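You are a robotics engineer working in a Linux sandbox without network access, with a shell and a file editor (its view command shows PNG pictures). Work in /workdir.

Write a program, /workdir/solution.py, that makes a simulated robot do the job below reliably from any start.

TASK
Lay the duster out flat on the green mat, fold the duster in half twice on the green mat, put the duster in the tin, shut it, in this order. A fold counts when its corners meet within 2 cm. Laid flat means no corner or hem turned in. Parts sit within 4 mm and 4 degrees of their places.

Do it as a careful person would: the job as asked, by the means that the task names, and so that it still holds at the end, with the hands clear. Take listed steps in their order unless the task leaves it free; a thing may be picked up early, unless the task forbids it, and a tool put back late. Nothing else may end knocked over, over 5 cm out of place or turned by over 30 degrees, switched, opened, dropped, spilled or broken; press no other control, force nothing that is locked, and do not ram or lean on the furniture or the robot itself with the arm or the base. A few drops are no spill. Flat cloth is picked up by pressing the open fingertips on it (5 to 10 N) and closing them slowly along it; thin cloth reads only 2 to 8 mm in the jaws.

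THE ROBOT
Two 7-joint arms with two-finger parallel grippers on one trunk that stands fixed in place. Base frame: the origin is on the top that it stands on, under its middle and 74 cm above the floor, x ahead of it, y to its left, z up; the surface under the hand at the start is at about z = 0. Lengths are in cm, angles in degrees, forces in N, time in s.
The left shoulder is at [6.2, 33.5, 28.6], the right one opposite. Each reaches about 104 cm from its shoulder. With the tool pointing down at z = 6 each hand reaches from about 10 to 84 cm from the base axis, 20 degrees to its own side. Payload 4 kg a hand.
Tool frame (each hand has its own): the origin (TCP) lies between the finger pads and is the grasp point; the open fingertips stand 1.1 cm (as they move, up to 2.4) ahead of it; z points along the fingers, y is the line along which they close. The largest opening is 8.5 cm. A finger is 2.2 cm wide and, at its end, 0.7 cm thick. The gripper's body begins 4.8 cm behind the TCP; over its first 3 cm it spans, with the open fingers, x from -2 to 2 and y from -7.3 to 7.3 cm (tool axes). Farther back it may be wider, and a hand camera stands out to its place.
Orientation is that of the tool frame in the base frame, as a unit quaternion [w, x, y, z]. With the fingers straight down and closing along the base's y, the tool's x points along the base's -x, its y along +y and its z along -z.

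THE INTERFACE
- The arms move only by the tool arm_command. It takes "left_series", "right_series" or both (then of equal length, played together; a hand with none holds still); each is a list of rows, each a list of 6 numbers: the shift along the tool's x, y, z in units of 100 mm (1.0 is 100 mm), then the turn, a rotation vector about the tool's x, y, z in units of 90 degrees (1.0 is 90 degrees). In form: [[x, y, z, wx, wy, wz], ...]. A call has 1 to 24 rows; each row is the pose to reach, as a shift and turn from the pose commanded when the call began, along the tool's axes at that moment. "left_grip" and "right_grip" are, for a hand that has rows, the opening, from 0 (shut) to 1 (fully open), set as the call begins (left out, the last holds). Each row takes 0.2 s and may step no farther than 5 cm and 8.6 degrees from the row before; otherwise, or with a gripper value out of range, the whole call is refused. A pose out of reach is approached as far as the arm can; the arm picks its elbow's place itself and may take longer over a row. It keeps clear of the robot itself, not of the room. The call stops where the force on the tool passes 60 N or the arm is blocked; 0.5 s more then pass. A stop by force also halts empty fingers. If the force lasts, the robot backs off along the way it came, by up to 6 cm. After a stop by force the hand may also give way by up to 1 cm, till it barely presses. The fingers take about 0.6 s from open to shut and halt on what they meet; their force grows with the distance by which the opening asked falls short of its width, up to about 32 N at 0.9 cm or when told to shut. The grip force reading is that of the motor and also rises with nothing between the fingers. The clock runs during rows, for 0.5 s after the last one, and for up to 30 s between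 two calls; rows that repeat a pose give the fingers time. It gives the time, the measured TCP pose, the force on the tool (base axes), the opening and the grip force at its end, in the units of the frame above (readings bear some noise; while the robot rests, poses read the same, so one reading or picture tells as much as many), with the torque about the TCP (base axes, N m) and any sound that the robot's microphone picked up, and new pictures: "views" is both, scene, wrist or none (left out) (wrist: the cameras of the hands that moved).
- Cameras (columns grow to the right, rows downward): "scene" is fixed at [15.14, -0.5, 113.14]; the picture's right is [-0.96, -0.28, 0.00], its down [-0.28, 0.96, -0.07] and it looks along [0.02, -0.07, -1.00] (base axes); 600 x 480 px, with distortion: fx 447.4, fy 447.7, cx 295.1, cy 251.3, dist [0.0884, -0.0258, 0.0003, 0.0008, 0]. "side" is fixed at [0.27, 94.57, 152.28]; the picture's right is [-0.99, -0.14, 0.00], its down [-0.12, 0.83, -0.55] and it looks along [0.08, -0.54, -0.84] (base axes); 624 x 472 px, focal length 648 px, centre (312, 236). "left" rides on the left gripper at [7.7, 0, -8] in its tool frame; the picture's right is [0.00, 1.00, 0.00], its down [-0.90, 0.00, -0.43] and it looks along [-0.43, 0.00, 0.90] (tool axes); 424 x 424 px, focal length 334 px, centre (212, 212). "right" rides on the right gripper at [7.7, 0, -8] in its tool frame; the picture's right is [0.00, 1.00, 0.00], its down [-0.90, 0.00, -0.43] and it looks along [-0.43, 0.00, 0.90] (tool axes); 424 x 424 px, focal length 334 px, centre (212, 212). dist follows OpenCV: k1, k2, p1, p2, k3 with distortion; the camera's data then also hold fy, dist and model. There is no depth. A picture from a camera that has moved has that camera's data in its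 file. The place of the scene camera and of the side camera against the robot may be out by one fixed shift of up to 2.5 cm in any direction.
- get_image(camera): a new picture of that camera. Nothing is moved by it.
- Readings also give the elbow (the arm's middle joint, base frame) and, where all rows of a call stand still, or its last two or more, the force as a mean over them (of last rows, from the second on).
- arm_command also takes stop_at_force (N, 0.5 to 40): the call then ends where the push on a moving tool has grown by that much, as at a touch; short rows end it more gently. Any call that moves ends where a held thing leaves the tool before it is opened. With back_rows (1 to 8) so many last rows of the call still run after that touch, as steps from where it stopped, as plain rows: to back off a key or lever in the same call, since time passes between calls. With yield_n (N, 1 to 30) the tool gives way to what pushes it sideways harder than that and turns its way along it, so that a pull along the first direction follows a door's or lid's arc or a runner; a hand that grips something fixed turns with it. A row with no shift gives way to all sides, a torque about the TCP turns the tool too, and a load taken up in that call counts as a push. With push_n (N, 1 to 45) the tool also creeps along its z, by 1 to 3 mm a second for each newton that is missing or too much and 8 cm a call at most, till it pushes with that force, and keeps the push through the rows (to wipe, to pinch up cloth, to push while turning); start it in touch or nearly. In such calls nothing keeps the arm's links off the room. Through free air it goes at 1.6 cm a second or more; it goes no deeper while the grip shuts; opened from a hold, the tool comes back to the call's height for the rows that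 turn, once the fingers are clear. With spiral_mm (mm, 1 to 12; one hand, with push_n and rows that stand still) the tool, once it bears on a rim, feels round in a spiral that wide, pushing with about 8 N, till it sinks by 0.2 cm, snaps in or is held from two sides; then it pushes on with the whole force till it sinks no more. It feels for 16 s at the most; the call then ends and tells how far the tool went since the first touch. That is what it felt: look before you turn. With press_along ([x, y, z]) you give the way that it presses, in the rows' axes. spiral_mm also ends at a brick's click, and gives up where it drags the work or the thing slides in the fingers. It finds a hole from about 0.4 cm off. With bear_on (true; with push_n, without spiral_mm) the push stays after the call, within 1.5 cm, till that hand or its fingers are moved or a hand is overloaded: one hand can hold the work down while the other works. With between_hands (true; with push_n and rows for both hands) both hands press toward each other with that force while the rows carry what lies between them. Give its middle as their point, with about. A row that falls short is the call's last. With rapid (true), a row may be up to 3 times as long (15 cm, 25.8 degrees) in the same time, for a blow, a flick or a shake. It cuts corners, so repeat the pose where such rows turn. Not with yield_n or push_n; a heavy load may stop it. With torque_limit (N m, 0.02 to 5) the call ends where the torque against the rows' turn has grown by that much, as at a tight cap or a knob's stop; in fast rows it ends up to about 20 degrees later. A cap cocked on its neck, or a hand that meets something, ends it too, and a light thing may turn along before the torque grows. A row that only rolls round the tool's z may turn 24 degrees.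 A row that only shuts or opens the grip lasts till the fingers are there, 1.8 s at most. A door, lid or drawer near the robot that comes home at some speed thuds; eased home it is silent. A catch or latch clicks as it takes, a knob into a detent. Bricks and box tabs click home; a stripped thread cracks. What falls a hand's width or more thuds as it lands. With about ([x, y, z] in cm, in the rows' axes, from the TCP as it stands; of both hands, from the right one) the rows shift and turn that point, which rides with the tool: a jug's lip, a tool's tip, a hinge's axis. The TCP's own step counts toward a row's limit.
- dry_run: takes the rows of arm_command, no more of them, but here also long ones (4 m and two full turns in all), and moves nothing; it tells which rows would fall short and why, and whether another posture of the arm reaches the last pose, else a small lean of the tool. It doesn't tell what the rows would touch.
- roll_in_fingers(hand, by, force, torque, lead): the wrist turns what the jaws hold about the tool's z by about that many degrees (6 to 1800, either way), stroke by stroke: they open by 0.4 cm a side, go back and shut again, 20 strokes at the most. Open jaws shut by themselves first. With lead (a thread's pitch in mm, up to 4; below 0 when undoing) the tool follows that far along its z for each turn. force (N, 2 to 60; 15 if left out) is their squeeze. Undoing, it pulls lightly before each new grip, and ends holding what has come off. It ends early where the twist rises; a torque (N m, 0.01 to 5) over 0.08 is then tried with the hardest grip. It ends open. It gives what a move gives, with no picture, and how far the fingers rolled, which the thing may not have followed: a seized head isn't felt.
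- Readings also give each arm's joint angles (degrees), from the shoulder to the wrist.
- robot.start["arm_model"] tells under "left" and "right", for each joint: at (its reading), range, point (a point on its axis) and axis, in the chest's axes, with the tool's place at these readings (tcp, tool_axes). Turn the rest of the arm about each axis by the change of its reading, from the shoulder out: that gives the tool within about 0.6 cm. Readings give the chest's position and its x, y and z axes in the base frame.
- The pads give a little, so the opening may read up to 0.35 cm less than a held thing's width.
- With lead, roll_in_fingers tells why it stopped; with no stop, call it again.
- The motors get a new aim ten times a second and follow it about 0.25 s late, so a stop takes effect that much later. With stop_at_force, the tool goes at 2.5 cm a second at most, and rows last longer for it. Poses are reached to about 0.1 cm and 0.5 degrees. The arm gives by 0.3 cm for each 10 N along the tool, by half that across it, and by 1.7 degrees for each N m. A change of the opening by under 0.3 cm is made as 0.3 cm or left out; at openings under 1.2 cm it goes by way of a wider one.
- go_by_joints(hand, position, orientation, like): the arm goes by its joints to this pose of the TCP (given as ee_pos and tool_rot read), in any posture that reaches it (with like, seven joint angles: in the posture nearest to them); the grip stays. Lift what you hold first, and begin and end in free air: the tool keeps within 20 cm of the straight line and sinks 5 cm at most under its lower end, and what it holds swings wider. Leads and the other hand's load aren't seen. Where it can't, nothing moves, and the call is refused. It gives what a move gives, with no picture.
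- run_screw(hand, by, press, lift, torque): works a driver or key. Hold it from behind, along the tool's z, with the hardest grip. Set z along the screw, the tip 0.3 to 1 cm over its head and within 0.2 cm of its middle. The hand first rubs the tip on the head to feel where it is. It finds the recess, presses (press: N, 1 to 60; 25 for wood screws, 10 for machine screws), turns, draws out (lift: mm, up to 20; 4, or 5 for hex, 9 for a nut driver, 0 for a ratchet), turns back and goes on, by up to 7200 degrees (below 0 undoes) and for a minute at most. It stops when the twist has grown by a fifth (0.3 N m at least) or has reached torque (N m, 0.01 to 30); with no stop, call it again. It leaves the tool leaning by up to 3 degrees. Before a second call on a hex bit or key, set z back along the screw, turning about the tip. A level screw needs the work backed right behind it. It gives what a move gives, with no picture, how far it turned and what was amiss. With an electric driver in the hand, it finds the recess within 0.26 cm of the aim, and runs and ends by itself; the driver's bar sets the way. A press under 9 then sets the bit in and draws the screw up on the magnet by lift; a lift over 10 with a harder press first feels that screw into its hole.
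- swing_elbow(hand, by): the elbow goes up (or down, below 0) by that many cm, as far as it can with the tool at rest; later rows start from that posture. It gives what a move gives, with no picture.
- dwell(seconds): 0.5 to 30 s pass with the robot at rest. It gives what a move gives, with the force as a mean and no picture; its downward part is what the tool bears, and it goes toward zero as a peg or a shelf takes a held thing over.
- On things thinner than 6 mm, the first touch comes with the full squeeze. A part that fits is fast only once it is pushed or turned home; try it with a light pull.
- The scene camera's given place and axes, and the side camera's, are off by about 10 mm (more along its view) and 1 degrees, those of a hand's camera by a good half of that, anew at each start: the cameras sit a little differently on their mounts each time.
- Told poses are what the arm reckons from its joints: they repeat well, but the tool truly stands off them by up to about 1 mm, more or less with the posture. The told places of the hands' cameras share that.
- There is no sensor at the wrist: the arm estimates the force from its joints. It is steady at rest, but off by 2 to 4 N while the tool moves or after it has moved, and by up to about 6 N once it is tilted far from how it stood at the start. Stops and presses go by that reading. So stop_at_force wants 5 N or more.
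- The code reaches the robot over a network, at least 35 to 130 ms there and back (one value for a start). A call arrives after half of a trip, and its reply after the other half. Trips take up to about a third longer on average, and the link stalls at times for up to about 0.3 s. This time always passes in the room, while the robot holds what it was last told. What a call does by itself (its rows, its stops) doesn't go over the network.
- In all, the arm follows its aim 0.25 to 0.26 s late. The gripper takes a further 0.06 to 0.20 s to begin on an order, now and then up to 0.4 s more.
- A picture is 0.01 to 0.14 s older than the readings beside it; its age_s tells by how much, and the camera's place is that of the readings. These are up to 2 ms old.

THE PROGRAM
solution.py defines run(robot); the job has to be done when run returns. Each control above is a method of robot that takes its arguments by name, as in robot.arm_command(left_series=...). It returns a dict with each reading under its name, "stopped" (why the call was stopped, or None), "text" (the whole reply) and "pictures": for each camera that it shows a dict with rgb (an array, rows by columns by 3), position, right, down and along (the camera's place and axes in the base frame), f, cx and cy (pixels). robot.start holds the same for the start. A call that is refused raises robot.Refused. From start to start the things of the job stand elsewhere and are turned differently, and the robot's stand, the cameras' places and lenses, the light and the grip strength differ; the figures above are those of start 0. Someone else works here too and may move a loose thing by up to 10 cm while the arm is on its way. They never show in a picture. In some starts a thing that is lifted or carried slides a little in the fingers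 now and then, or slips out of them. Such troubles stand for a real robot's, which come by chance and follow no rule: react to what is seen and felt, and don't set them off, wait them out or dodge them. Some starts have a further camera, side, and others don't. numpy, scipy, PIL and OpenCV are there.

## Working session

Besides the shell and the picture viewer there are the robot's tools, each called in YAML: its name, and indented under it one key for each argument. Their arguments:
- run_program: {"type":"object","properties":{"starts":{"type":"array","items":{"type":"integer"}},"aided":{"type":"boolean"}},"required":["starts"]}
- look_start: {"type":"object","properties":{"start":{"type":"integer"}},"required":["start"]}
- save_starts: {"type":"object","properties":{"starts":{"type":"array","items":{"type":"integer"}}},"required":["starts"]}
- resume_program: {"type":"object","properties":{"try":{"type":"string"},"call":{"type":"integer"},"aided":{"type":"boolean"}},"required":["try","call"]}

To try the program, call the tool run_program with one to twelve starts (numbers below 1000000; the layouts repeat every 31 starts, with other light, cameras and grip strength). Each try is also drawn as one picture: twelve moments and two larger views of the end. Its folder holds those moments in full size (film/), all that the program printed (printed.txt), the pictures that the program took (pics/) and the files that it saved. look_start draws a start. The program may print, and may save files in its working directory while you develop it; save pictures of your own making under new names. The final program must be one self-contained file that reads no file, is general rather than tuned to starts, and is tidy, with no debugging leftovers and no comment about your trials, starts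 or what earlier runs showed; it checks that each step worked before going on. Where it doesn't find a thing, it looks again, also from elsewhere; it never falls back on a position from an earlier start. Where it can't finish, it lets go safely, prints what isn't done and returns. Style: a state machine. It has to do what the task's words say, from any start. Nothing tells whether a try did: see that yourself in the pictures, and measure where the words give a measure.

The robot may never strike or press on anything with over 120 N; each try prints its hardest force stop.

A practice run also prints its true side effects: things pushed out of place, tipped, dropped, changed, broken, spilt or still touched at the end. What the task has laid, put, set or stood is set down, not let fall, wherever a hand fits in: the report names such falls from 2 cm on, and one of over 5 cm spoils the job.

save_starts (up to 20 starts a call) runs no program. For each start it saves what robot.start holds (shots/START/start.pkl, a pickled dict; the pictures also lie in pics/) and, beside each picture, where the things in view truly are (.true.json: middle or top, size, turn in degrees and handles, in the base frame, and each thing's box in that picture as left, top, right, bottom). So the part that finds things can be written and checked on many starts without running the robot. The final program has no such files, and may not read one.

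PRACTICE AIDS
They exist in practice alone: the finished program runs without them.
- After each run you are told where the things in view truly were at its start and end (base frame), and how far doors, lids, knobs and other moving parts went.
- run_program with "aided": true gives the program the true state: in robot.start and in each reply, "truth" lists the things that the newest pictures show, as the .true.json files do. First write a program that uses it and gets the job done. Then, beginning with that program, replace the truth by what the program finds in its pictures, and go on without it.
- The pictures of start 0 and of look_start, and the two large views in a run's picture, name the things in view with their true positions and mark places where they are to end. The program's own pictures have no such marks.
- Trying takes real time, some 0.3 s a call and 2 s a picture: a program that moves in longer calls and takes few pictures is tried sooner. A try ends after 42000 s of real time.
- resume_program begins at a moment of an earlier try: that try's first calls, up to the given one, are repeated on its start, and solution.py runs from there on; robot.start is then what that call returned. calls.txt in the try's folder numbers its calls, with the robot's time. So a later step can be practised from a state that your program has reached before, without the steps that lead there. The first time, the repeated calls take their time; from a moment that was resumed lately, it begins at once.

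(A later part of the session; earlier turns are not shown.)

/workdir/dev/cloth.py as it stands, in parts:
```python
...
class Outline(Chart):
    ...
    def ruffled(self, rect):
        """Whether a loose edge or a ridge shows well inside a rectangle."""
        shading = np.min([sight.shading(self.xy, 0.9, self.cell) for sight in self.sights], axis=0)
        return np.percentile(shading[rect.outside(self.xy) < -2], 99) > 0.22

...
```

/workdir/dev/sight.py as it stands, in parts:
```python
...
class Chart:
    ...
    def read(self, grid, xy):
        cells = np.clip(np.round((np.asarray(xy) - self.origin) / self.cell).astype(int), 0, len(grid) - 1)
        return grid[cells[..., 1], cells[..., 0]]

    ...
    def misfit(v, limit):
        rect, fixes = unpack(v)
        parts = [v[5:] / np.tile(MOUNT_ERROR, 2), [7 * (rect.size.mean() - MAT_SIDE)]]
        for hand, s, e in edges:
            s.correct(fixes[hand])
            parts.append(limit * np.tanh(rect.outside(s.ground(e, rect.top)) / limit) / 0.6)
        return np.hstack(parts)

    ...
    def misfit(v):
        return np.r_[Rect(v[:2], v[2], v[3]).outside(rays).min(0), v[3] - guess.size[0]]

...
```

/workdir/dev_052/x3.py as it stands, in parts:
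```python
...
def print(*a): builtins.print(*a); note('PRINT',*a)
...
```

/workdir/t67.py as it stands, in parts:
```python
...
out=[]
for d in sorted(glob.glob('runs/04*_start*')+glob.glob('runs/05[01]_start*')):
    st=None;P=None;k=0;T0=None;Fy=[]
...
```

```bash
cd /workdir; for d in runs/053_start*; do python3 - "$d" <<'E'
import sys,re
d=sys.argv[1]
L=open(d+'/log.txt').read()
S=re.findall(r'STATE (\w+) after call (\d+) t ([\d.]+)',L)
f=[(s[5:],c,round(float(t))) for s,c,t in S if s in('fold_once','check_folds','check_tin','unfold')]
seq=''.join({'drag':'D','lay':'L','smooth':'s','place':'P','rub_out':'r','start_over':'|','trail_out':'!','straighten_strip':'S'}.get(m,'') for m in re.findall(r'>> (\w+)',L))
print(d[14:],re.search(r'>> S (.*)',L)[1],seq,*f,re.findall(r'== misfit.*-> (.*)',L),re.findall(r'== ruffled.*-> (.)',L),re.findall('PRINT (.*)',L)[:3],re.findall(r'real=(\d+)',L)[-1])
E
done; python3 t62.py 053 | cut -c1-130; sed -i "s/glob.glob('runs\/04\*_start\*')+glob.glob('runs\/05\[01\]_start\*')/glob.glob('runs\/053_start*')/" t67.py; python3 t67.py
```

```text
1087 1 19.0 DLP ('once', '100', 240) ('_folds', '172', 382) ('_tin', '212', 464) ['[0.61 0.11]', '[0.51 0.06]', '[0.49 0.05]'] ['F', 'F'] [] 2091
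1088 1 12.0 DLrP|DLL ('once', '123', 266) ('_folds', '196', 417) ('d', '198', 421) ['[0.42 0.15]', '[0.65 0.39]'] ['F'] ['ENOUGH'] 2493
1092 0 12.0 DLP ('once', '105', 239) ('_folds', '177', 385) ('_tin', '215', 458) ['[0.59 0.22]', '[0.54 0.34]', '[0.54 0.34]'] ['F', 'F'] [] 2082
1093 0 19.0 DLP ('once', '101', 234) ('_folds', '173', 374) ('_tin', '219', 458) ['[0.52 0.21]', '[0.28 0.18]', '[0.25 0.17]'] ['F', 'F'] [] 1972
1097 1 12.0 DLP! ('once', '100', 242) ('_folds', '175', 382) ('_tin', '215', 462) ('_tin', '241', 506) ('_tin', '256', 534) ['[0.52 0.21]', '[0.36 0.16]', '[0.35 0.18]'] ['F', 'F'] ["shut: the lid's knob does not come into the fingers"] 2122
1098 1 19.0 DLsrP ('once', '139', 291) ('_folds', '211', 437) ('_tin', '257', 523) ['[0.73 0.17]', '[0.34 0.00]', '[0.31 0.00]'] ['F', 'F'] [] 2212
1102 0 19.0 DLPrrrP ('once', '195', 451) ('_folds', '267', 597) ['[0.56 0.28]', '[0.33 0.04]', '[0.37 0.02]'] ['F', 'F'] ['ENOUGH'] 2436
1103 0 12.0 DLP|DLL ('once', '105', 246) ('_folds', '177', 391) ('d', '180', 395) ['[0.48 0.18]', '[0.35 3.54]'] ['F'] ['ENOUGH'] 2555
1107 1 19.0 DLrrrP ('once', '158', 327) ('_folds', '233', 472) ('_tin', '273', 551) ('_tin', '289', 582) ['[0.36 0.12]', '[0.36 0.16]', '[0.40 0.17]'] ['F', 'F'] ['ENOUGH'] 2350
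1108 1 12.0 DLssrPr!!!!!!!! [] [] ['spread: there is no room for the arms', 'spread: there is no room for the arms', 'spread: there is no room for the arms'] 1769
1113 0 19.0 DLsP ('once', '108', 249) ('_folds', '180', 392) ('_tin', '220', 473) ('_tin', '237', 507) ['[0.51 0.28]', '[0.29 0.08]', '[0.26 0.09]'] ['F', 'F'] [] 2148
1114 0 12.0 DLP ('once', '101', 229) ('_folds', '173', 368) ('_tin', '213', 454) ['[0.52 0.20]', '[0.34 0.02]', '[0.33 0.02]'] ['F', 'F'] [] 1974
053 1087 folds 1.1 along [ 0.3  0.9 -0.2] lat [ 0.0  0.2  0.1] z [ 0.7  0.4  0.5  0.3]  S 1 19.0
053 1087 k_tin 1.3 along [ 0.0  0.8  0.3] lat [ 0.2  0.9 -0.3] z [ 1.0  1.0  0.9  0.7] 
053 1087 shut 1.3 along [ 0.0  0.8  0.3] lat [ 0.2  0.9 -0.3] z [ 1.0  1.0  0.9  0.7] 
053 1088 folds 1.2 along [-0.4  0.6 -0.2] lat [-0.4 -0.7  0.1] z [ 1.1  0.5  0.5  0.3]  S 1 12.0
053 1092 folds 0.9 along [-0.1  0.5 -0.2] lat [-0.5 -0.7 -0.1] z [ 0.7  0.5  0.5  0.3]  S 0 12.0
053 1092 k_tin 1.5 along [-1.2  0.3 -0.3] lat [-0.5 -0.4 -0.5] z [ 0.8  0.8  0.6  0.5] 
053 1092 shut 1.5 along [-1.2  0.3 -0.3] lat [-0.5 -0.4 -0.5] z [ 0.8  0.8  0.6  0.5] 
053 1093 folds 0.9 along [-0.5  0.0 -0.6] lat [-0.4  0.4  0.1] z [ 1.1  1.0  0.7  0.4]  S 0 19.0
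053 1093 k_tin 2.5 along [-2.4 -0.5 -1.0] lat [-0.4  1.1 -0.3] z [ 1.5  1.9  1.2  0.9] 
053 1093 shut 2.5 along [-2.4 -0.5 -1.0] lat [-0.4  1.1 -0.3] z [ 1.5  1.9  1.2  0.9] 
053 1097 folds 1.1 along [ 0.2  0.8 -0.3] lat [-0.1  0.0 -0.1] z [ 1.2  0.6  0.4  0.3]  S 1 12.0
053 1097 k_tin 1.4 along [ 0.4  1.0 -0.1] lat [ 0.5  0.6 -0.2] z [ 1.4  1.0  0.6  0.5] 
053 1097 shut 1.4 along [ 0.4  1.0 -0.1] lat [ 0.5  0.6 -0.2] z [ 1.4  1.0  0.6  0.5] 
053 1097 shut 1.4 along [ 0.4  1.0 -0.1] lat [ 0.5  0.6 -0.2] z [ 1.4  1.0  0.6  0.5] 
053 1097 k_tin 1.4 along [ 0.4  1.0 -0.1] lat [ 0.5  0.6 -0.2] z [ 1.4  1.0  0.6  0.5] 
053 1097 shut 1.4 along [ 0.4  1.0 -0.1] lat [ 0.5  0.6 -0.2] z [ 1.4  1.0  0.6  0.5] 
053 1097 k_tin 1.4 along [ 0.4  1.0 -0.1] lat [ 0.5  0.6 -0.2] z [ 1.4  1.0  0.6  0.5] 
053 1097 shut 1.4 along [ 0.4  1.0 -0.1] lat [ 0.5  0.6 -0.2] z [ 1.4  1.0  0.6  0.5] 
053 1098 folds 1.4 along [-0.4  0.0 -0.5] lat [ 0.1  0.3  0.0] z [ 1.6  1.2  0.6  0.3]  S 1 19.0
053 1098 k_tin 1.6 along [-0.9  0.3  0.2] lat [-0.2  0.5  0.1] z [ 1.8  1.9  1.0  0.5] 
053 1098 shut 1.6 along [-0.9  0.3  0.2] lat [-0.2  0.5  0.1] z [ 1.8  1.9  1.0  0.5] 
053 1102 folds 3.8 along [-0.7 -3.0 -0.5] lat [-0.1  2.3 -0.1] z [ 1.0  1.0  0.5  0.3]  S 0 19.0
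053 1103 folds 7.3 along [ 6.0  7.1 -0.2] lat [-0.1  0.7  0.1] z [ 2.8  0.5  0.8  0.6]  S 0 12.0
053 1107 folds 2.8 along [ 1.7  2.3  0.9] lat [-1.4 -1.5 -1.4] z [ 1.5  0.8  0.6  0.5]  S 1 19.0
053 1107 k_tin 2.4 along [ 1.2  2.1  1.5] lat [-1.2 -1.0 -1.5] z [ 1.7  1.3  1.1  0.7] 
053 1107 shut 2.4 along [ 1.2  2.1  1.5] lat [-1.2 -1.0 -1.5] z [ 1.7  1.3  1.1  0.7] 
053 1107 k_tin 2.4 along [ 1.2  2.1  1.5] lat [-1.2 -1.0 -1.5] z [ 1.7  1.3  1.1  0.7] 
053 1113 folds 1.2 along [-0.4  0.1 -0.4] lat [ 0.0 -0.2  0.0] z [ 1.4  0.8  0.6  0.3]  S 0 19.0
053 1113 k_tin 1.4 along [-1.0  0.3 -0.2] lat [-0.6  0.1 -0.1] z [ 1.0  0.9  0.7  0.5] 
053 1113 shut 1.4 along [-1.0  0.3 -0.2] lat [-0.6  0.1 -0.1] z [ 1.0  0.9  0.7  0.5] 
053 1113 k_tin 1.4 along [-1.1  0.2 -0.3] lat [-0.5  0.1 -0.1] z [ 1.0  0.9  0.7  0.5] 
053 1113 shut 1.4 along [-1.1  0.2 -0.3] lat [-0.5  0.1 -0.1] z [ 1.0  0.9  0.7  0.5] 
053 1114 folds 0.9 along [-0.6 -0.3 -0.4] lat [-0.4 -0.4 -0.1] z [ 0.8  0.6  0.4  0.3]  S 0 12.0
053 1114 k_tin 6.3 along [-4.9 -3.8 -3.7] lat [-3.9 -3.5 -3.1] z [ 0.7  0.6  0.5  0.7] 
053 1114 shut 6.3 along [-4.9 -3.8 -3.7] lat [-3.9 -3.5 -3.1] z [ 0.7  0.6  0.5  0.7] 
053 1092 k1 o6.40 p12.00 tilt5 w0.65  G23.2  reach [ 11.1  12.0  11.8  12.0] spread 0.9 z 2.0
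053 1097 k1 o6.40 p12.00 tilt5 w0.59  G8.6   reach [ 10.9  11.8  11.7  12.2] spread 1.2 z 1.4
053 1114 k1 o6.40 p12.00 tilt5 w0.59  G15.0  reach [ 11.1  12.0  11.9  13.5] spread 2.5 z 4.7
053 1087 k1 o6.40 p19.00 tilt5 w0.72  G21.7  reach [ 10.8  11.2  11.9  12.1] spread 1.3 z 2.1
053 1093 k1 o6.40 p19.00 tilt5 w0.68  G14.5  reach [ 10.8  11.7  12.2  13.2] spread 2.4 z 4.2
053 1098 k1 o6.40 p19.00 tilt5 w1.05  G21.5  reach [ 11.0  11.7  11.9  12.0] spread 1.0 z 2.3
053 1113 k1 o6.40 p19.00 tilt5 w0.61  G27.6  reach [ 10.7  11.9  11.7  12.0] spread 1.3 z 2.4
```

```bash
cd /workdir; ls dev; wc -l dev/*.py; cp -r dev dev_053 2>/dev/null; ls runs | tail -14
```

```text
arms.py
cloth.py
core.py
eyes.py
fake.py
flat.py
fold.py
fold2.py
fold3.py
fold4.py
full.py
hands.py
lay1.py
lid1.py
lid2.py
main.py
old
s10.py
s11.py
s12.py
s13.py
s14.py
s15.py
s16.py
s17.py
s18.py
sc1.py
sc2.py
scene.py
sight.py
spy.py
st4.py
st5.py
st6.py
st7.py
st8.py
st9.py
tin.py
tri.py
two.py
x3.py
   233 dev/arms.py
   132 dev/cloth.py
   242 dev/core.py
    51 dev/eyes.py
    91 dev/fake.py
   175 dev/flat.py
    52 dev/fold.py
    60 dev/fold2.py
    40 dev/fold3.py
    47 dev/fold4.py
     1 dev/full.py
   254 dev/hands.py
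    62 dev/lay1.py
    12 dev/lid1.py
    21 dev/lid2.py
   203 dev/main.py
    70 dev/s10.py
    55 dev/s11.py
    29 dev/s12.py
    29 dev/s13.py
    34 dev/s14.py
    19 dev/s15.py
    35 dev/s16.py
     9 dev/s17.py
    17 dev/s18.py
    50 dev/sc1.py
    86 dev/sc2.py
   126 dev/scene.py
   213 dev/sight.py
    28 dev/spy.py
    33 dev/st4.py
    43 dev/st5.py
    24 dev/st6.py
    43 dev/st7.py
    50 dev/st8.py
    37 dev/st9.py
   154 dev/tin.py
   134 dev/tri.py
   100 dev/two.py
    68 dev/x3.py
  3162 total
fake_start26
fake_start3
fake_start35
fake_start4
fake_start434
fake_start436
fake_start437
fake_start438
fake_start447
fake_start5
fake_start6
fake_start7
fake_start8
fake_start9
```

```bash
cd /workdir; cat dev/main.py
```

```text
# ---------------------------------------------------------------- the job

MOST_SECONDS, MOST_TROUBLES = 1900, 8
STEPS = {"laying the duster flat on the mat": ("find_things", "make_room", "spread", "unfold"),
         "folding it twice": ("fold_once", "fold_twice", "check_folds"),
         "putting it in the tin": ("put_back", "stow", "check_tin"),
         "shutting the tin": ("shut", "check_lid")}


class Job:
    """The state machine. Each state looks whether the step before it has worked, acts, and names the next."""

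    def __init__(self, robot):
        self.robot, self.arms = robot, Arms(robot)
        self.eyes = Eyes(robot, self.arms)
        self.scene = Scene(self.arms, self.eyes)
        self.hands = Hands(self.arms, self.eyes, self.scene)
        self.spreader = Spreader(self.hands)
        self.tin_moves = self.drags = self.lays = self.tugs = self.idle = self.restarts = self.troubles = 0
        self.least_flaw, self.rubbed = np.inf, []
        self.flat = self.tin_home = None
        self.pressed_home = False

    def run(self):
        state, mishaps = "find_things", (Trouble, self.robot.Refused)
        while state != "done" and self.troubles < MOST_TROUBLES and self.arms.reading["time"] < MOST_SECONDS:
            try:
                state, self.troubles = getattr(self, state)(), 0
            except mishaps as trouble:
                print(f"{state}: {trouble}")
                self.troubles += 1
                for remedy in (self.clear_empty_hands, self.trail_out, self.set_down):
                    with suppress(*mishaps):
                        remedy()
                state = "spread" if state in ("unfold", "fold_once") else state
        if state != "done":
            reached = [state in states for states in STEPS.values()].index(True)
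            print("Not done:", ", ".join(list(STEPS)[reached:]))

    def holding(self):
        return [hand for hand in HANDS if self.arms.holds(hand)]

    def clear_empty_hands(self):
        arms = self.arms
        for hand in HANDS:
            if not arms.holds(hand):
                arms.hold([hand], 1, grip={hand: max(arms.width(hand), 2.5)})
                if arms.where(hand)[2] < 8:
                    self.hands.lift(hand)
                elif self.troubles > 2:
                    arms.retreat(hand)

    def trail_out(self):
        """Lays a duster that hangs from one hand down on the mat."""
        holding = self.holding()
        if len(holding) == 1 and self.arms.where(holding[0])[2] > 8 and self.arms.width(holding[0]) < 2:
            self.scene.park(OTHER[holding[0]])
            self.spreader.trail(holding[0], self.scene.mat.yaw - 105, hanging=True)

    def set_down(self):
        """Lowers what the hands still hold till it rests, lets go and takes them clear."""
        arms, holding = self.arms, self.holding()
        if holding:
            arms.move({hand: arms.where(hand) * (1 - UP) + 1.5 * UP for hand in holding}, step=0.5, stop_at_force=5)
            arms.hold(holding, 2, grip={hand: arms.width(hand) + 2.2 for hand in holding})
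            self.hands.lift(*holding)
        self.scene.mind(*(box for box in (self.scene.tin, self.scene.lid) if box))

    def start_over(self, state):
        self.least_flaw, self.tugs, self.rubbed, self.lays, self.restarts = np.inf, 0, [], 2, self.restarts + 1
        return state

    def shift_tin(self, zones, worth):
        """Moves the tin out of some zones, as near its own place as they allow; False if it may stay."""
        scene = self.scene
        scene.measure(scene.tin)
        self.tin_home = self.tin_home or Rect(scene.tin.centre, scene.tin.yaw, TIN_SIDE)
        goal, gain = free_place(scene.tin, self.tin_home, scene.lid, zones)
        self.tin_moves = self.tin_moves + 1 if gain > worth and self.tin_moves < 3 else 0
        if self.tin_moves:
            move_tin(self.arms, scene, goal)
        return self.tin_moves > 0

    def find_things(self):
        self.arms.set_posture("right", PARK["right"])
        self.scene.find_mat()
        self.scene.find_boxes()
        return "make_room"

    def make_room(self):
        mat = self.scene.mat
        zones = [Rect(mat.at(5, -2), mat.yaw, mat.size + [10, 12]), Rect(mat.at(0, -30), mat.yaw, (28, 24))]
        return "make_room" if self.shift_tin(zones, 12) else "spread"

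    def spread(self):
        spreader, mat, outline = self.spreader, self.scene.mat, self.scene.find_duster()
        sheet = outline.fit((SIDE, SIDE)).facing(mat.yaw + 15)
        tips = outline.corner_tips(sheet)
        share, (slack, bulge) = outline.share(sheet), outline.flaws(tips)
        short = np.array([dist(tip.place, corner) for tip, corner in zip(tips, sheet.corners())])
        turned_in = short + [0.6 * (0 < tip.quality < 0.55) for tip in tips]
        flaw, k = max(slack, 1.4 * bulge, 40 * (0.985 - share), short.max()), turned_in.argmax()
        self.idle = self.idle + 1 if flaw > self.least_flaw - 0.15 else 0
        self.least_flaw, self.tugs = min(flaw, self.least_flaw), self.tugs + 1
        placed = spare(sheet, mat) > -0.4 - 0.15 * self.tugs
        allowed = 3.2 if self.idle >= 3 else min(1.0 + 0.15 * (self.lays + self.tugs) + 1.0 * (not placed), 3.2)
        if flaw < 3.2 and turned_in[k] > 1.35 + 0.1 * len(self.rubbed) and self.rubbed.count(k) < 3 and len(self.rubbed) < 5:
            self.rubbed.append(k)
            spreader.rub_out(outline, tips[k], sheet.corners()[k], self.rubbed.count(k) == 2)
        elif flaw < allowed and placed:
            self.flat = outline, tips
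            return "fold_once"
        elif flaw < allowed and self.tugs < 12:
            self.least_flaw = np.inf
            spreader.place(outline, sheet, tips)
        elif flaw < 7.5 and bulge < 2.9 and self.idle < (3 if flaw < 3.2 else 2) and self.tugs < 10:
            spreader.smooth(outline, sheet, tips, self.idle + self.troubles)
        else:
            self.least_flaw, self.tugs, self.rubbed = np.inf, 0, []
            self.open_heap(outline, share)
        return "spread"

    def open_heap(self, outline, share):
        """Draws a heap out by one corner, or lays it anew by two, as far as it has got."""
        spreader = self.spreader
        heaped = outline.centre[1] < self.scene.mat.centre[1] - 22 or self.scene.tin.outside(outline.centre) < 0
        pair = None if heaped else spreader.plan_lay(outline, self.lays > 0 and share < 0.62, self.troubles)
        if pair:
            self.lays += 1
            spreader.lay(outline, pair)
        else:
            self.drags += 1
            spreader.drag(outline, self.drags - 1)

    def unfold(self):
        """Lifts a badly folded duster by the open corner of its top layer, so that it falls open."""
        outline = self.scene.find_duster()
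        self.spreader.drag(outline, 0, outline.farthest(self.scene.mat.yaw + 135))
        return "spread"

    def fold_once(self):
        self.tugs = 0
        fold_sheet(self.hands, *self.flat)
        return "fold_twice"

    def packet(self, outline, allowed):
        """The square that the twice folded duster fills, or None where its corners do not meet."""
        square = outline.fit((FOLDED, FOLDED + OVERHANG))
        ruffled = self.restarts < 2 and outline.ruffled(square)
        return None if ruffled or sum(outline.misfit(square)) > allowed + 0.5 * self.restarts else square

    def fold_twice(self):
        mat, outline = self.scene.mat, self.scene.find_duster()
        strip = outline.fit((SIDE, FOLDED)).facing(mat.yaw + 90)
        short, over = outline.misfit(strip)
        askew = strip.size[0] < SIDE or mat.outside(strip.corners()).max() > 2.5
        if askew or over > 0.9 + 0.4 * self.restarts or short > 5.5 - self.tugs:
            return self.start_over("unfold")
        if short > 1.6 + self.tugs / 2:
            self.tugs += 1
            straighten_strip(self.spreader, outline, strip)
            return "fold_twice"
        fold_strip(self.hands, outline, strip)
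        return "check_folds"

    def check_folds(self):
        return "put_back" if self.packet(self.scene.find_duster(), 0.95) else self.start_over("unfold")

    def put_back(self):
        return "put_back" if self.shift_tin([Rect(self.scene.duster, self.scene.mat.yaw, FOLDED + 3)], 3) else "stow"

    def stow(self):
        outline = self.scene.find_duster()
        packet = self.packet(outline, 1.5)
        if packet is None:
            return self.start_over("make_room")
        stow_packet(self.hands, outline, packet.facing(self.scene.mat.yaw - 90))
        return "check_tin"

    def check_tin(self):
        return "shut" if lies_in_tin(self.scene.measure(self.scene.tin), self.scene.tin) else self.start_over("make_room")

    def shut(self):
        self.scene.measure(self.scene.lid)
        self.pressed_home = put_lid_on(self.arms, self.scene)
        return "check_lid"

    def check_lid(self):
        tin, lid, knob = self.scene.tin, self.scene.lid, self.scene.find_knob()
        if self.pressed_home and dist(knob, tin.centre) < 1.2:
            return "done"
        self.pressed_home = False
        if tin.outside(knob) < TIN_SIDE / np.sqrt(2) and dist(knob, lid.centre) > 3:
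            take_lid_off(self.arms, self.scene, knob)
            return "check_lid"
        lid.centre = knob
        return "check_tin"


def run(robot):
    Job(robot).run()
```

```bash
cd /workdir; cat dev/flat.py
```

```text
# ---------------------------------------------------------------- laying flat

POSTS = (((6, 33), 4.7), ((0, 0), 5.4), ((6, -33), 4.7))
# The edge that the fingers hold ends so far ahead of them.
FLOP = 4.5
# Distance before the end and height of the hands on their way down; the lower hem first skims the table.
LAY_PATH = ((32, 30), (31, 24.8), (26, 23.2), (21, 20), (15, 15), (8, 9), (2.5, 4.2), (0, 2.0))
# Places against the mat's middle, each with the height at which hanging cloth passes it.
DRAG_PATH = (((6, -22), 38), ((9, -10), 25), ((15, 1), 13), ((16.7, 15), 4.5))


def spare(sheet, mat):
    """How far (cm) a sheet lies inside the mat and off the robot's feet."""
    feet = [sheet.outside(np.array(centre)) - radius for centre, radius in POSTS]
    return min(0.5 - mat.outside(sheet.corners()).max(), *feet)


def resting_place(sheet, mat):
    """The place on the mat that has room for a sheet and takes the least turning."""
    def cost(v):
        room = min(spare(Rect(v[:2], v[2], sheet.size), mat), 1.5)
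        return ((v[2] - sheet.yaw) / 40)**2 + dist(v[:2], sheet.centre) / 200 - room

    starts = [np.r_[mat.centre, sheet.yaw + turn] for turn in (-30, 0, 30)]
    fits = [minimize(cost, v, method="Nelder-Mead", options={"initial_simplex": v + np.eye(4, 3) * 3, "xatol": 0.05})
            for v in starts]
    v = min(fits, key=lambda fit: fit.fun).x
    return Rect(v[:2], v[2], sheet.size)


class Spreader:
    """Opens the duster and places it on the mat."""

    def __init__(self, hands):
        self.hands, self.arms, self.scene = hands, hands.arms, hands.scene

    def trail(self, hand, inward, hanging):
        """Draws the cloth that one hand holds over the mat, so that it trails behind and opens."""
        start = self.arms.where(hand)
        route, place, facing = [start + UP * max((38 if hanging else 4) - start[2], 0)], start[:2], inward
        for spot, z in DRAG_PATH[0 if hanging else 1:]:
            spot = self.scene.mat.at(*spot)
            facing = nearest(heading(place - spot) if len(route) > hanging else self.scene.mat.yaw - 105, facing)
            yaw = start[3] + facing - inward
            route.append(pose(spot, z if hanging else 4.5, yaw + roll_excess(hand, spot, yaw)))
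            place = spot
        self.hands.carry({hand: route + [route[-1] + pose(3.5 * unit(facing), -3.3, 0)]})
        self.arms.hold([hand], 2, grip={hand: 3.0})
        self.hands.lift(hand)

    def drag(self, outline, attempt, corner=None):
        """Takes the duster by one point and trails it: flat where it lies before the mat, else hanging."""
        mat, tin = self.scene.mat, self.scene.tin
        way = unit(mat.yaw + 75)
        tips = outline.tips + [outline.farthest(heading(way) + turn) for turn in (0, -90, 180, 90)]
        hanging = attempt > 1 or (outline.centre - mat.centre) @ way > -15 or tin.outside(outline.rim).min() < 0.5
        if corner:
            tips, hanging = [corner], True
        elif tin.outside(outline.centre) < 0:
            tips = [Tip(tin.centre - ON_TOP.depth * unit(tin.yaw), tin.yaw, 0)]
            self.scene.mind(self.scene.lid)
        plans = []
        for tip in tips:
            later = [(mat.at(*DRAG_PATH[-1][0]), nearest(mat.yaw - 97 - tip.inward, 0))]
            hand, p, cost = self.hands.nearer_hand(tip, ON_TOP, later, "left")
            plans.append((cost - 3 * tip.quality - (0 if hanging else tip.place @ way), hand, p, tip))
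        plans.sort(key=lambda plan: plan[0])
        _, hand, p, tip = plans[attempt % 2 if hanging and len(plans) > 1 else 0]
        self.scene.park(OTHER[hand])
        self.hands.take(hand, p, tip, ON_TOP, outline)
        self.trail(hand, tip.inward, hanging)
        self.scene.mind(tin, self.scene.lid)
        self.scene.duster = mat.at(11, -2)

    def plan_lay(self, outline, doubled, skip):
        """A pair of tips to lift the duster by: the best but for skip, or None if there is none.

        Where it still lies doubled, the top layer alone is taken, and rather not at the edge that it was laid by.
        """
        tips = outline.tips + [outline.farthest(direction) for direction in range(0, 360, 45)]
        lines = []
        for right, left in product(tips, repeat=2):
            line = left.place - right.place
            along, length = nearest(heading(line), 45), np.linalg.norm(line)
            if 12 < length < SIDE + 2 and -55 < along < 130:
                side = np.sign(cross(line, outline.centre - right.place))
                askew = nearest(np.array([right.inward - side * 45, left.inward - side * 135]), along) - along
                merit = (right.quality + 0.1) * (left.quality + 0.1) * np.exp(-askew @ askew / 60**2)
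                whole_hem = 0.15 + np.exp(-((outline.between(right.place, left.place) - HEM) / 2.2)**2)
                merit *= whole_hem * min(length / SIDE, 1)**2 * (1 if side > 0 else 0.1 if doubled else 0.4)
                lines.append((merit, along, {"left": left, "right": right}))
        plans = []
        for merit, along, tips in sorted(lines, key=lambda line: -line[0])[:8]:
            pinches, later, sheet = {}, {}, self.laying_place()
            for hand, side in zip(HANDS, (1, -1)):
                off = nearest(along + 90 + side * 90 - tips[hand].inward, 0)
                square = tips[hand].quality > 0.3 and 15 < abs(off) < 85 and not doubled
                pinches[hand] = AT_CORNER._replace(askew=45 * np.sign(off)) if square else ON_TOP._replace(askew=off)
                later[hand] = [(sheet.at(side * (12.8 - pinches[hand].aside), SIDE / 2), sheet.yaw - along + off - pinches[hand].askew)]
            pair = Pair(self.hands, tips, pinches, later)
            if pair.cost < 14:
                plans.append((merit * np.exp(-pair.cost / 8), pair))
        return sorted(plans, key=lambda plan: -plan[0])[skip % len(plans)][1] if plans else None

    def laying_place(self):
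        """Where both hands have room to lay the duster down: over the mat's far edge."""
        return Rect(self.scene.mat.at(8, -3.5), self.scene.mat.yaw + 14, SIDE)

    def lay(self, outline, pair):
        """Lifts the duster by two tips till it hangs, stretches it and trails it down."""
        sheet, along = self.laying_place(), pair.along
        pair.take(outline)
        taut = SIDE - 0.8 - sum(pinch.aside for pinch in pair.pinches.values())
        pair.span = min(pair.span, taut - 4)
        pair.go([(pair.middle, 5, pair.along, 0)])
        for hand in HANDS:
            pair.yaws[hand] += nearest(along - pair.tips[hand].inward - pair.pinches[hand].askew, 0, 180) + pair.along - along
        stops = [(sheet.at(0, SIDE / 2 - FLOP - before), z, sheet.yaw, 0) for before, z in LAY_PATH]
        pair.go([(pair.middle, 20, pair.along, 0), (sheet.at(2, -12), 34, sheet.yaw, 0)])
        pair.stretch(taut)
        pair.go(stops[:1])
        pair.go(stops[1:], step=1.8)
        pair.release(5.0)
        self.scene.duster = sheet.centre

    def tug(self, outline, tip, shift, turn=0.0, curl=0.0, depth=PRESSING.depth):
        """Slides a tip along under the pressing fingertips, then strokes outward over what curls up there."""
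        arms, end = self.arms, tip.place + shift + depth * unit(tip.inward + turn)
        hand, p, _ = self.hands.nearer_hand(tip, PRESSING._replace(depth=depth), [(end, turn)], "right")
        self.scene.park(OTHER[hand])
        self.hands.compare(self.hands.hover(hand, p, PRESSING.opening), outline)
        push = arms.bear_on(hand, p, PRESSING.opening, PRESSING.push) + PRESSING.push
        rows = arms.steer({hand: turned(arms.where(hand), end, turn)}, fixed_end=False)
        arms.press(hand, arms.trace(rows, 0.9, 6)[hand], push)
        if curl:
            raised = arms.where(hand) + 0.75 * UP
            stroke = arms.trace({hand: [raised, raised - pose((depth + curl) * unit(tip.inward), 0, 0)]}, 0.9)
            arms.play({hand: stroke[hand][:1 + np.cumprod(arms.margin(stroke)[1:] > 0.8).sum()]})
        self.hands.lift(hand)
        self.scene.duster = outline.centre + shift / 2

    def smooth(self, outline, sheet, tips, skip):
        """Draws the duster out where it falls shortest, at a corner or at the middle of a side.

        A ridge or a curl is drawn out at its own end. What is tucked under unrolls when the other end is drawn away.
        """
        plain = np.array([tip.quality for tip in tips])
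        plain = np.r_[plain, (plain + np.roll(plain, 1)) / 2]
        tips = tips + [Tip(outline.rim_toward(outline.centre, way), way + 180, 0) for way in sheet.yaw + np.arange(0, 360, 90)]
        short = np.repeat([DIAGONAL, SIDE], 4) / 2 - [dist(tip.place, outline.centre) for tip in tips]
        opposite = [2, 3, 0, 1, 6, 7, 4, 5]
        across = short + short[opposite]
        tucked = (across > 2.8) & (np.minimum(plain, plain[opposite]) < 0.5)
        costs = [self.hands.nearer_hand(tip, PRESSING, (), "right")[2] / 4 + 0.3 * unit(tip.inward)[1] for tip in tips]
        k = np.argsort(costs - across - np.where(tucked, 2 * plain, short / 2))[skip % len(tips)]
        unrolling = tucked[k] and plain[k] > plain[opposite[k]]
        pull, curl = (across[k] + 1.5, 0) if unrolling else (across[k], np.clip(across[k], 0.5, 3))
        self.tug(outline, tips[k], -pull * unit(tips[k].inward), curl=curl)

    def rub_out(self, outline, tip, corner, again):
        """Unrolls a tip that falls short of its corner: rubs it inward, then draws it out by the freed tip."""
        short, way = max(dist(tip.place, corner), 1.2), unit(tip.inward)
        self.tug(outline, tip, (1.3 + 1.2 * short) * way, depth=0.8 if again else 1.3 + short)
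        outline = self.scene.find_duster()
        freed = outline.rim_toward(tip.place + (4 + 2 * short) * way, tip.inward + 180)
        self.tug(outline, Tip(freed, tip.inward, 0), corner - 0.3 * way - freed, depth=1.2)

    def place(self, outline, sheet, tips):
        """Slides the flat duster wholly onto the mat, by the corner that has the longest way out."""
        goal = resting_place(sheet, self.scene.mat)
        shifts = goal.corners() - [tip.place for tip in tips]
        k = np.argmin([shift @ unit(tip.inward) - np.linalg.norm(shift) / 2 for shift, tip in zip(shifts, tips)])
        self.tug(outline, tips[k], shifts[k], goal.yaw - sheet.yaw)
```

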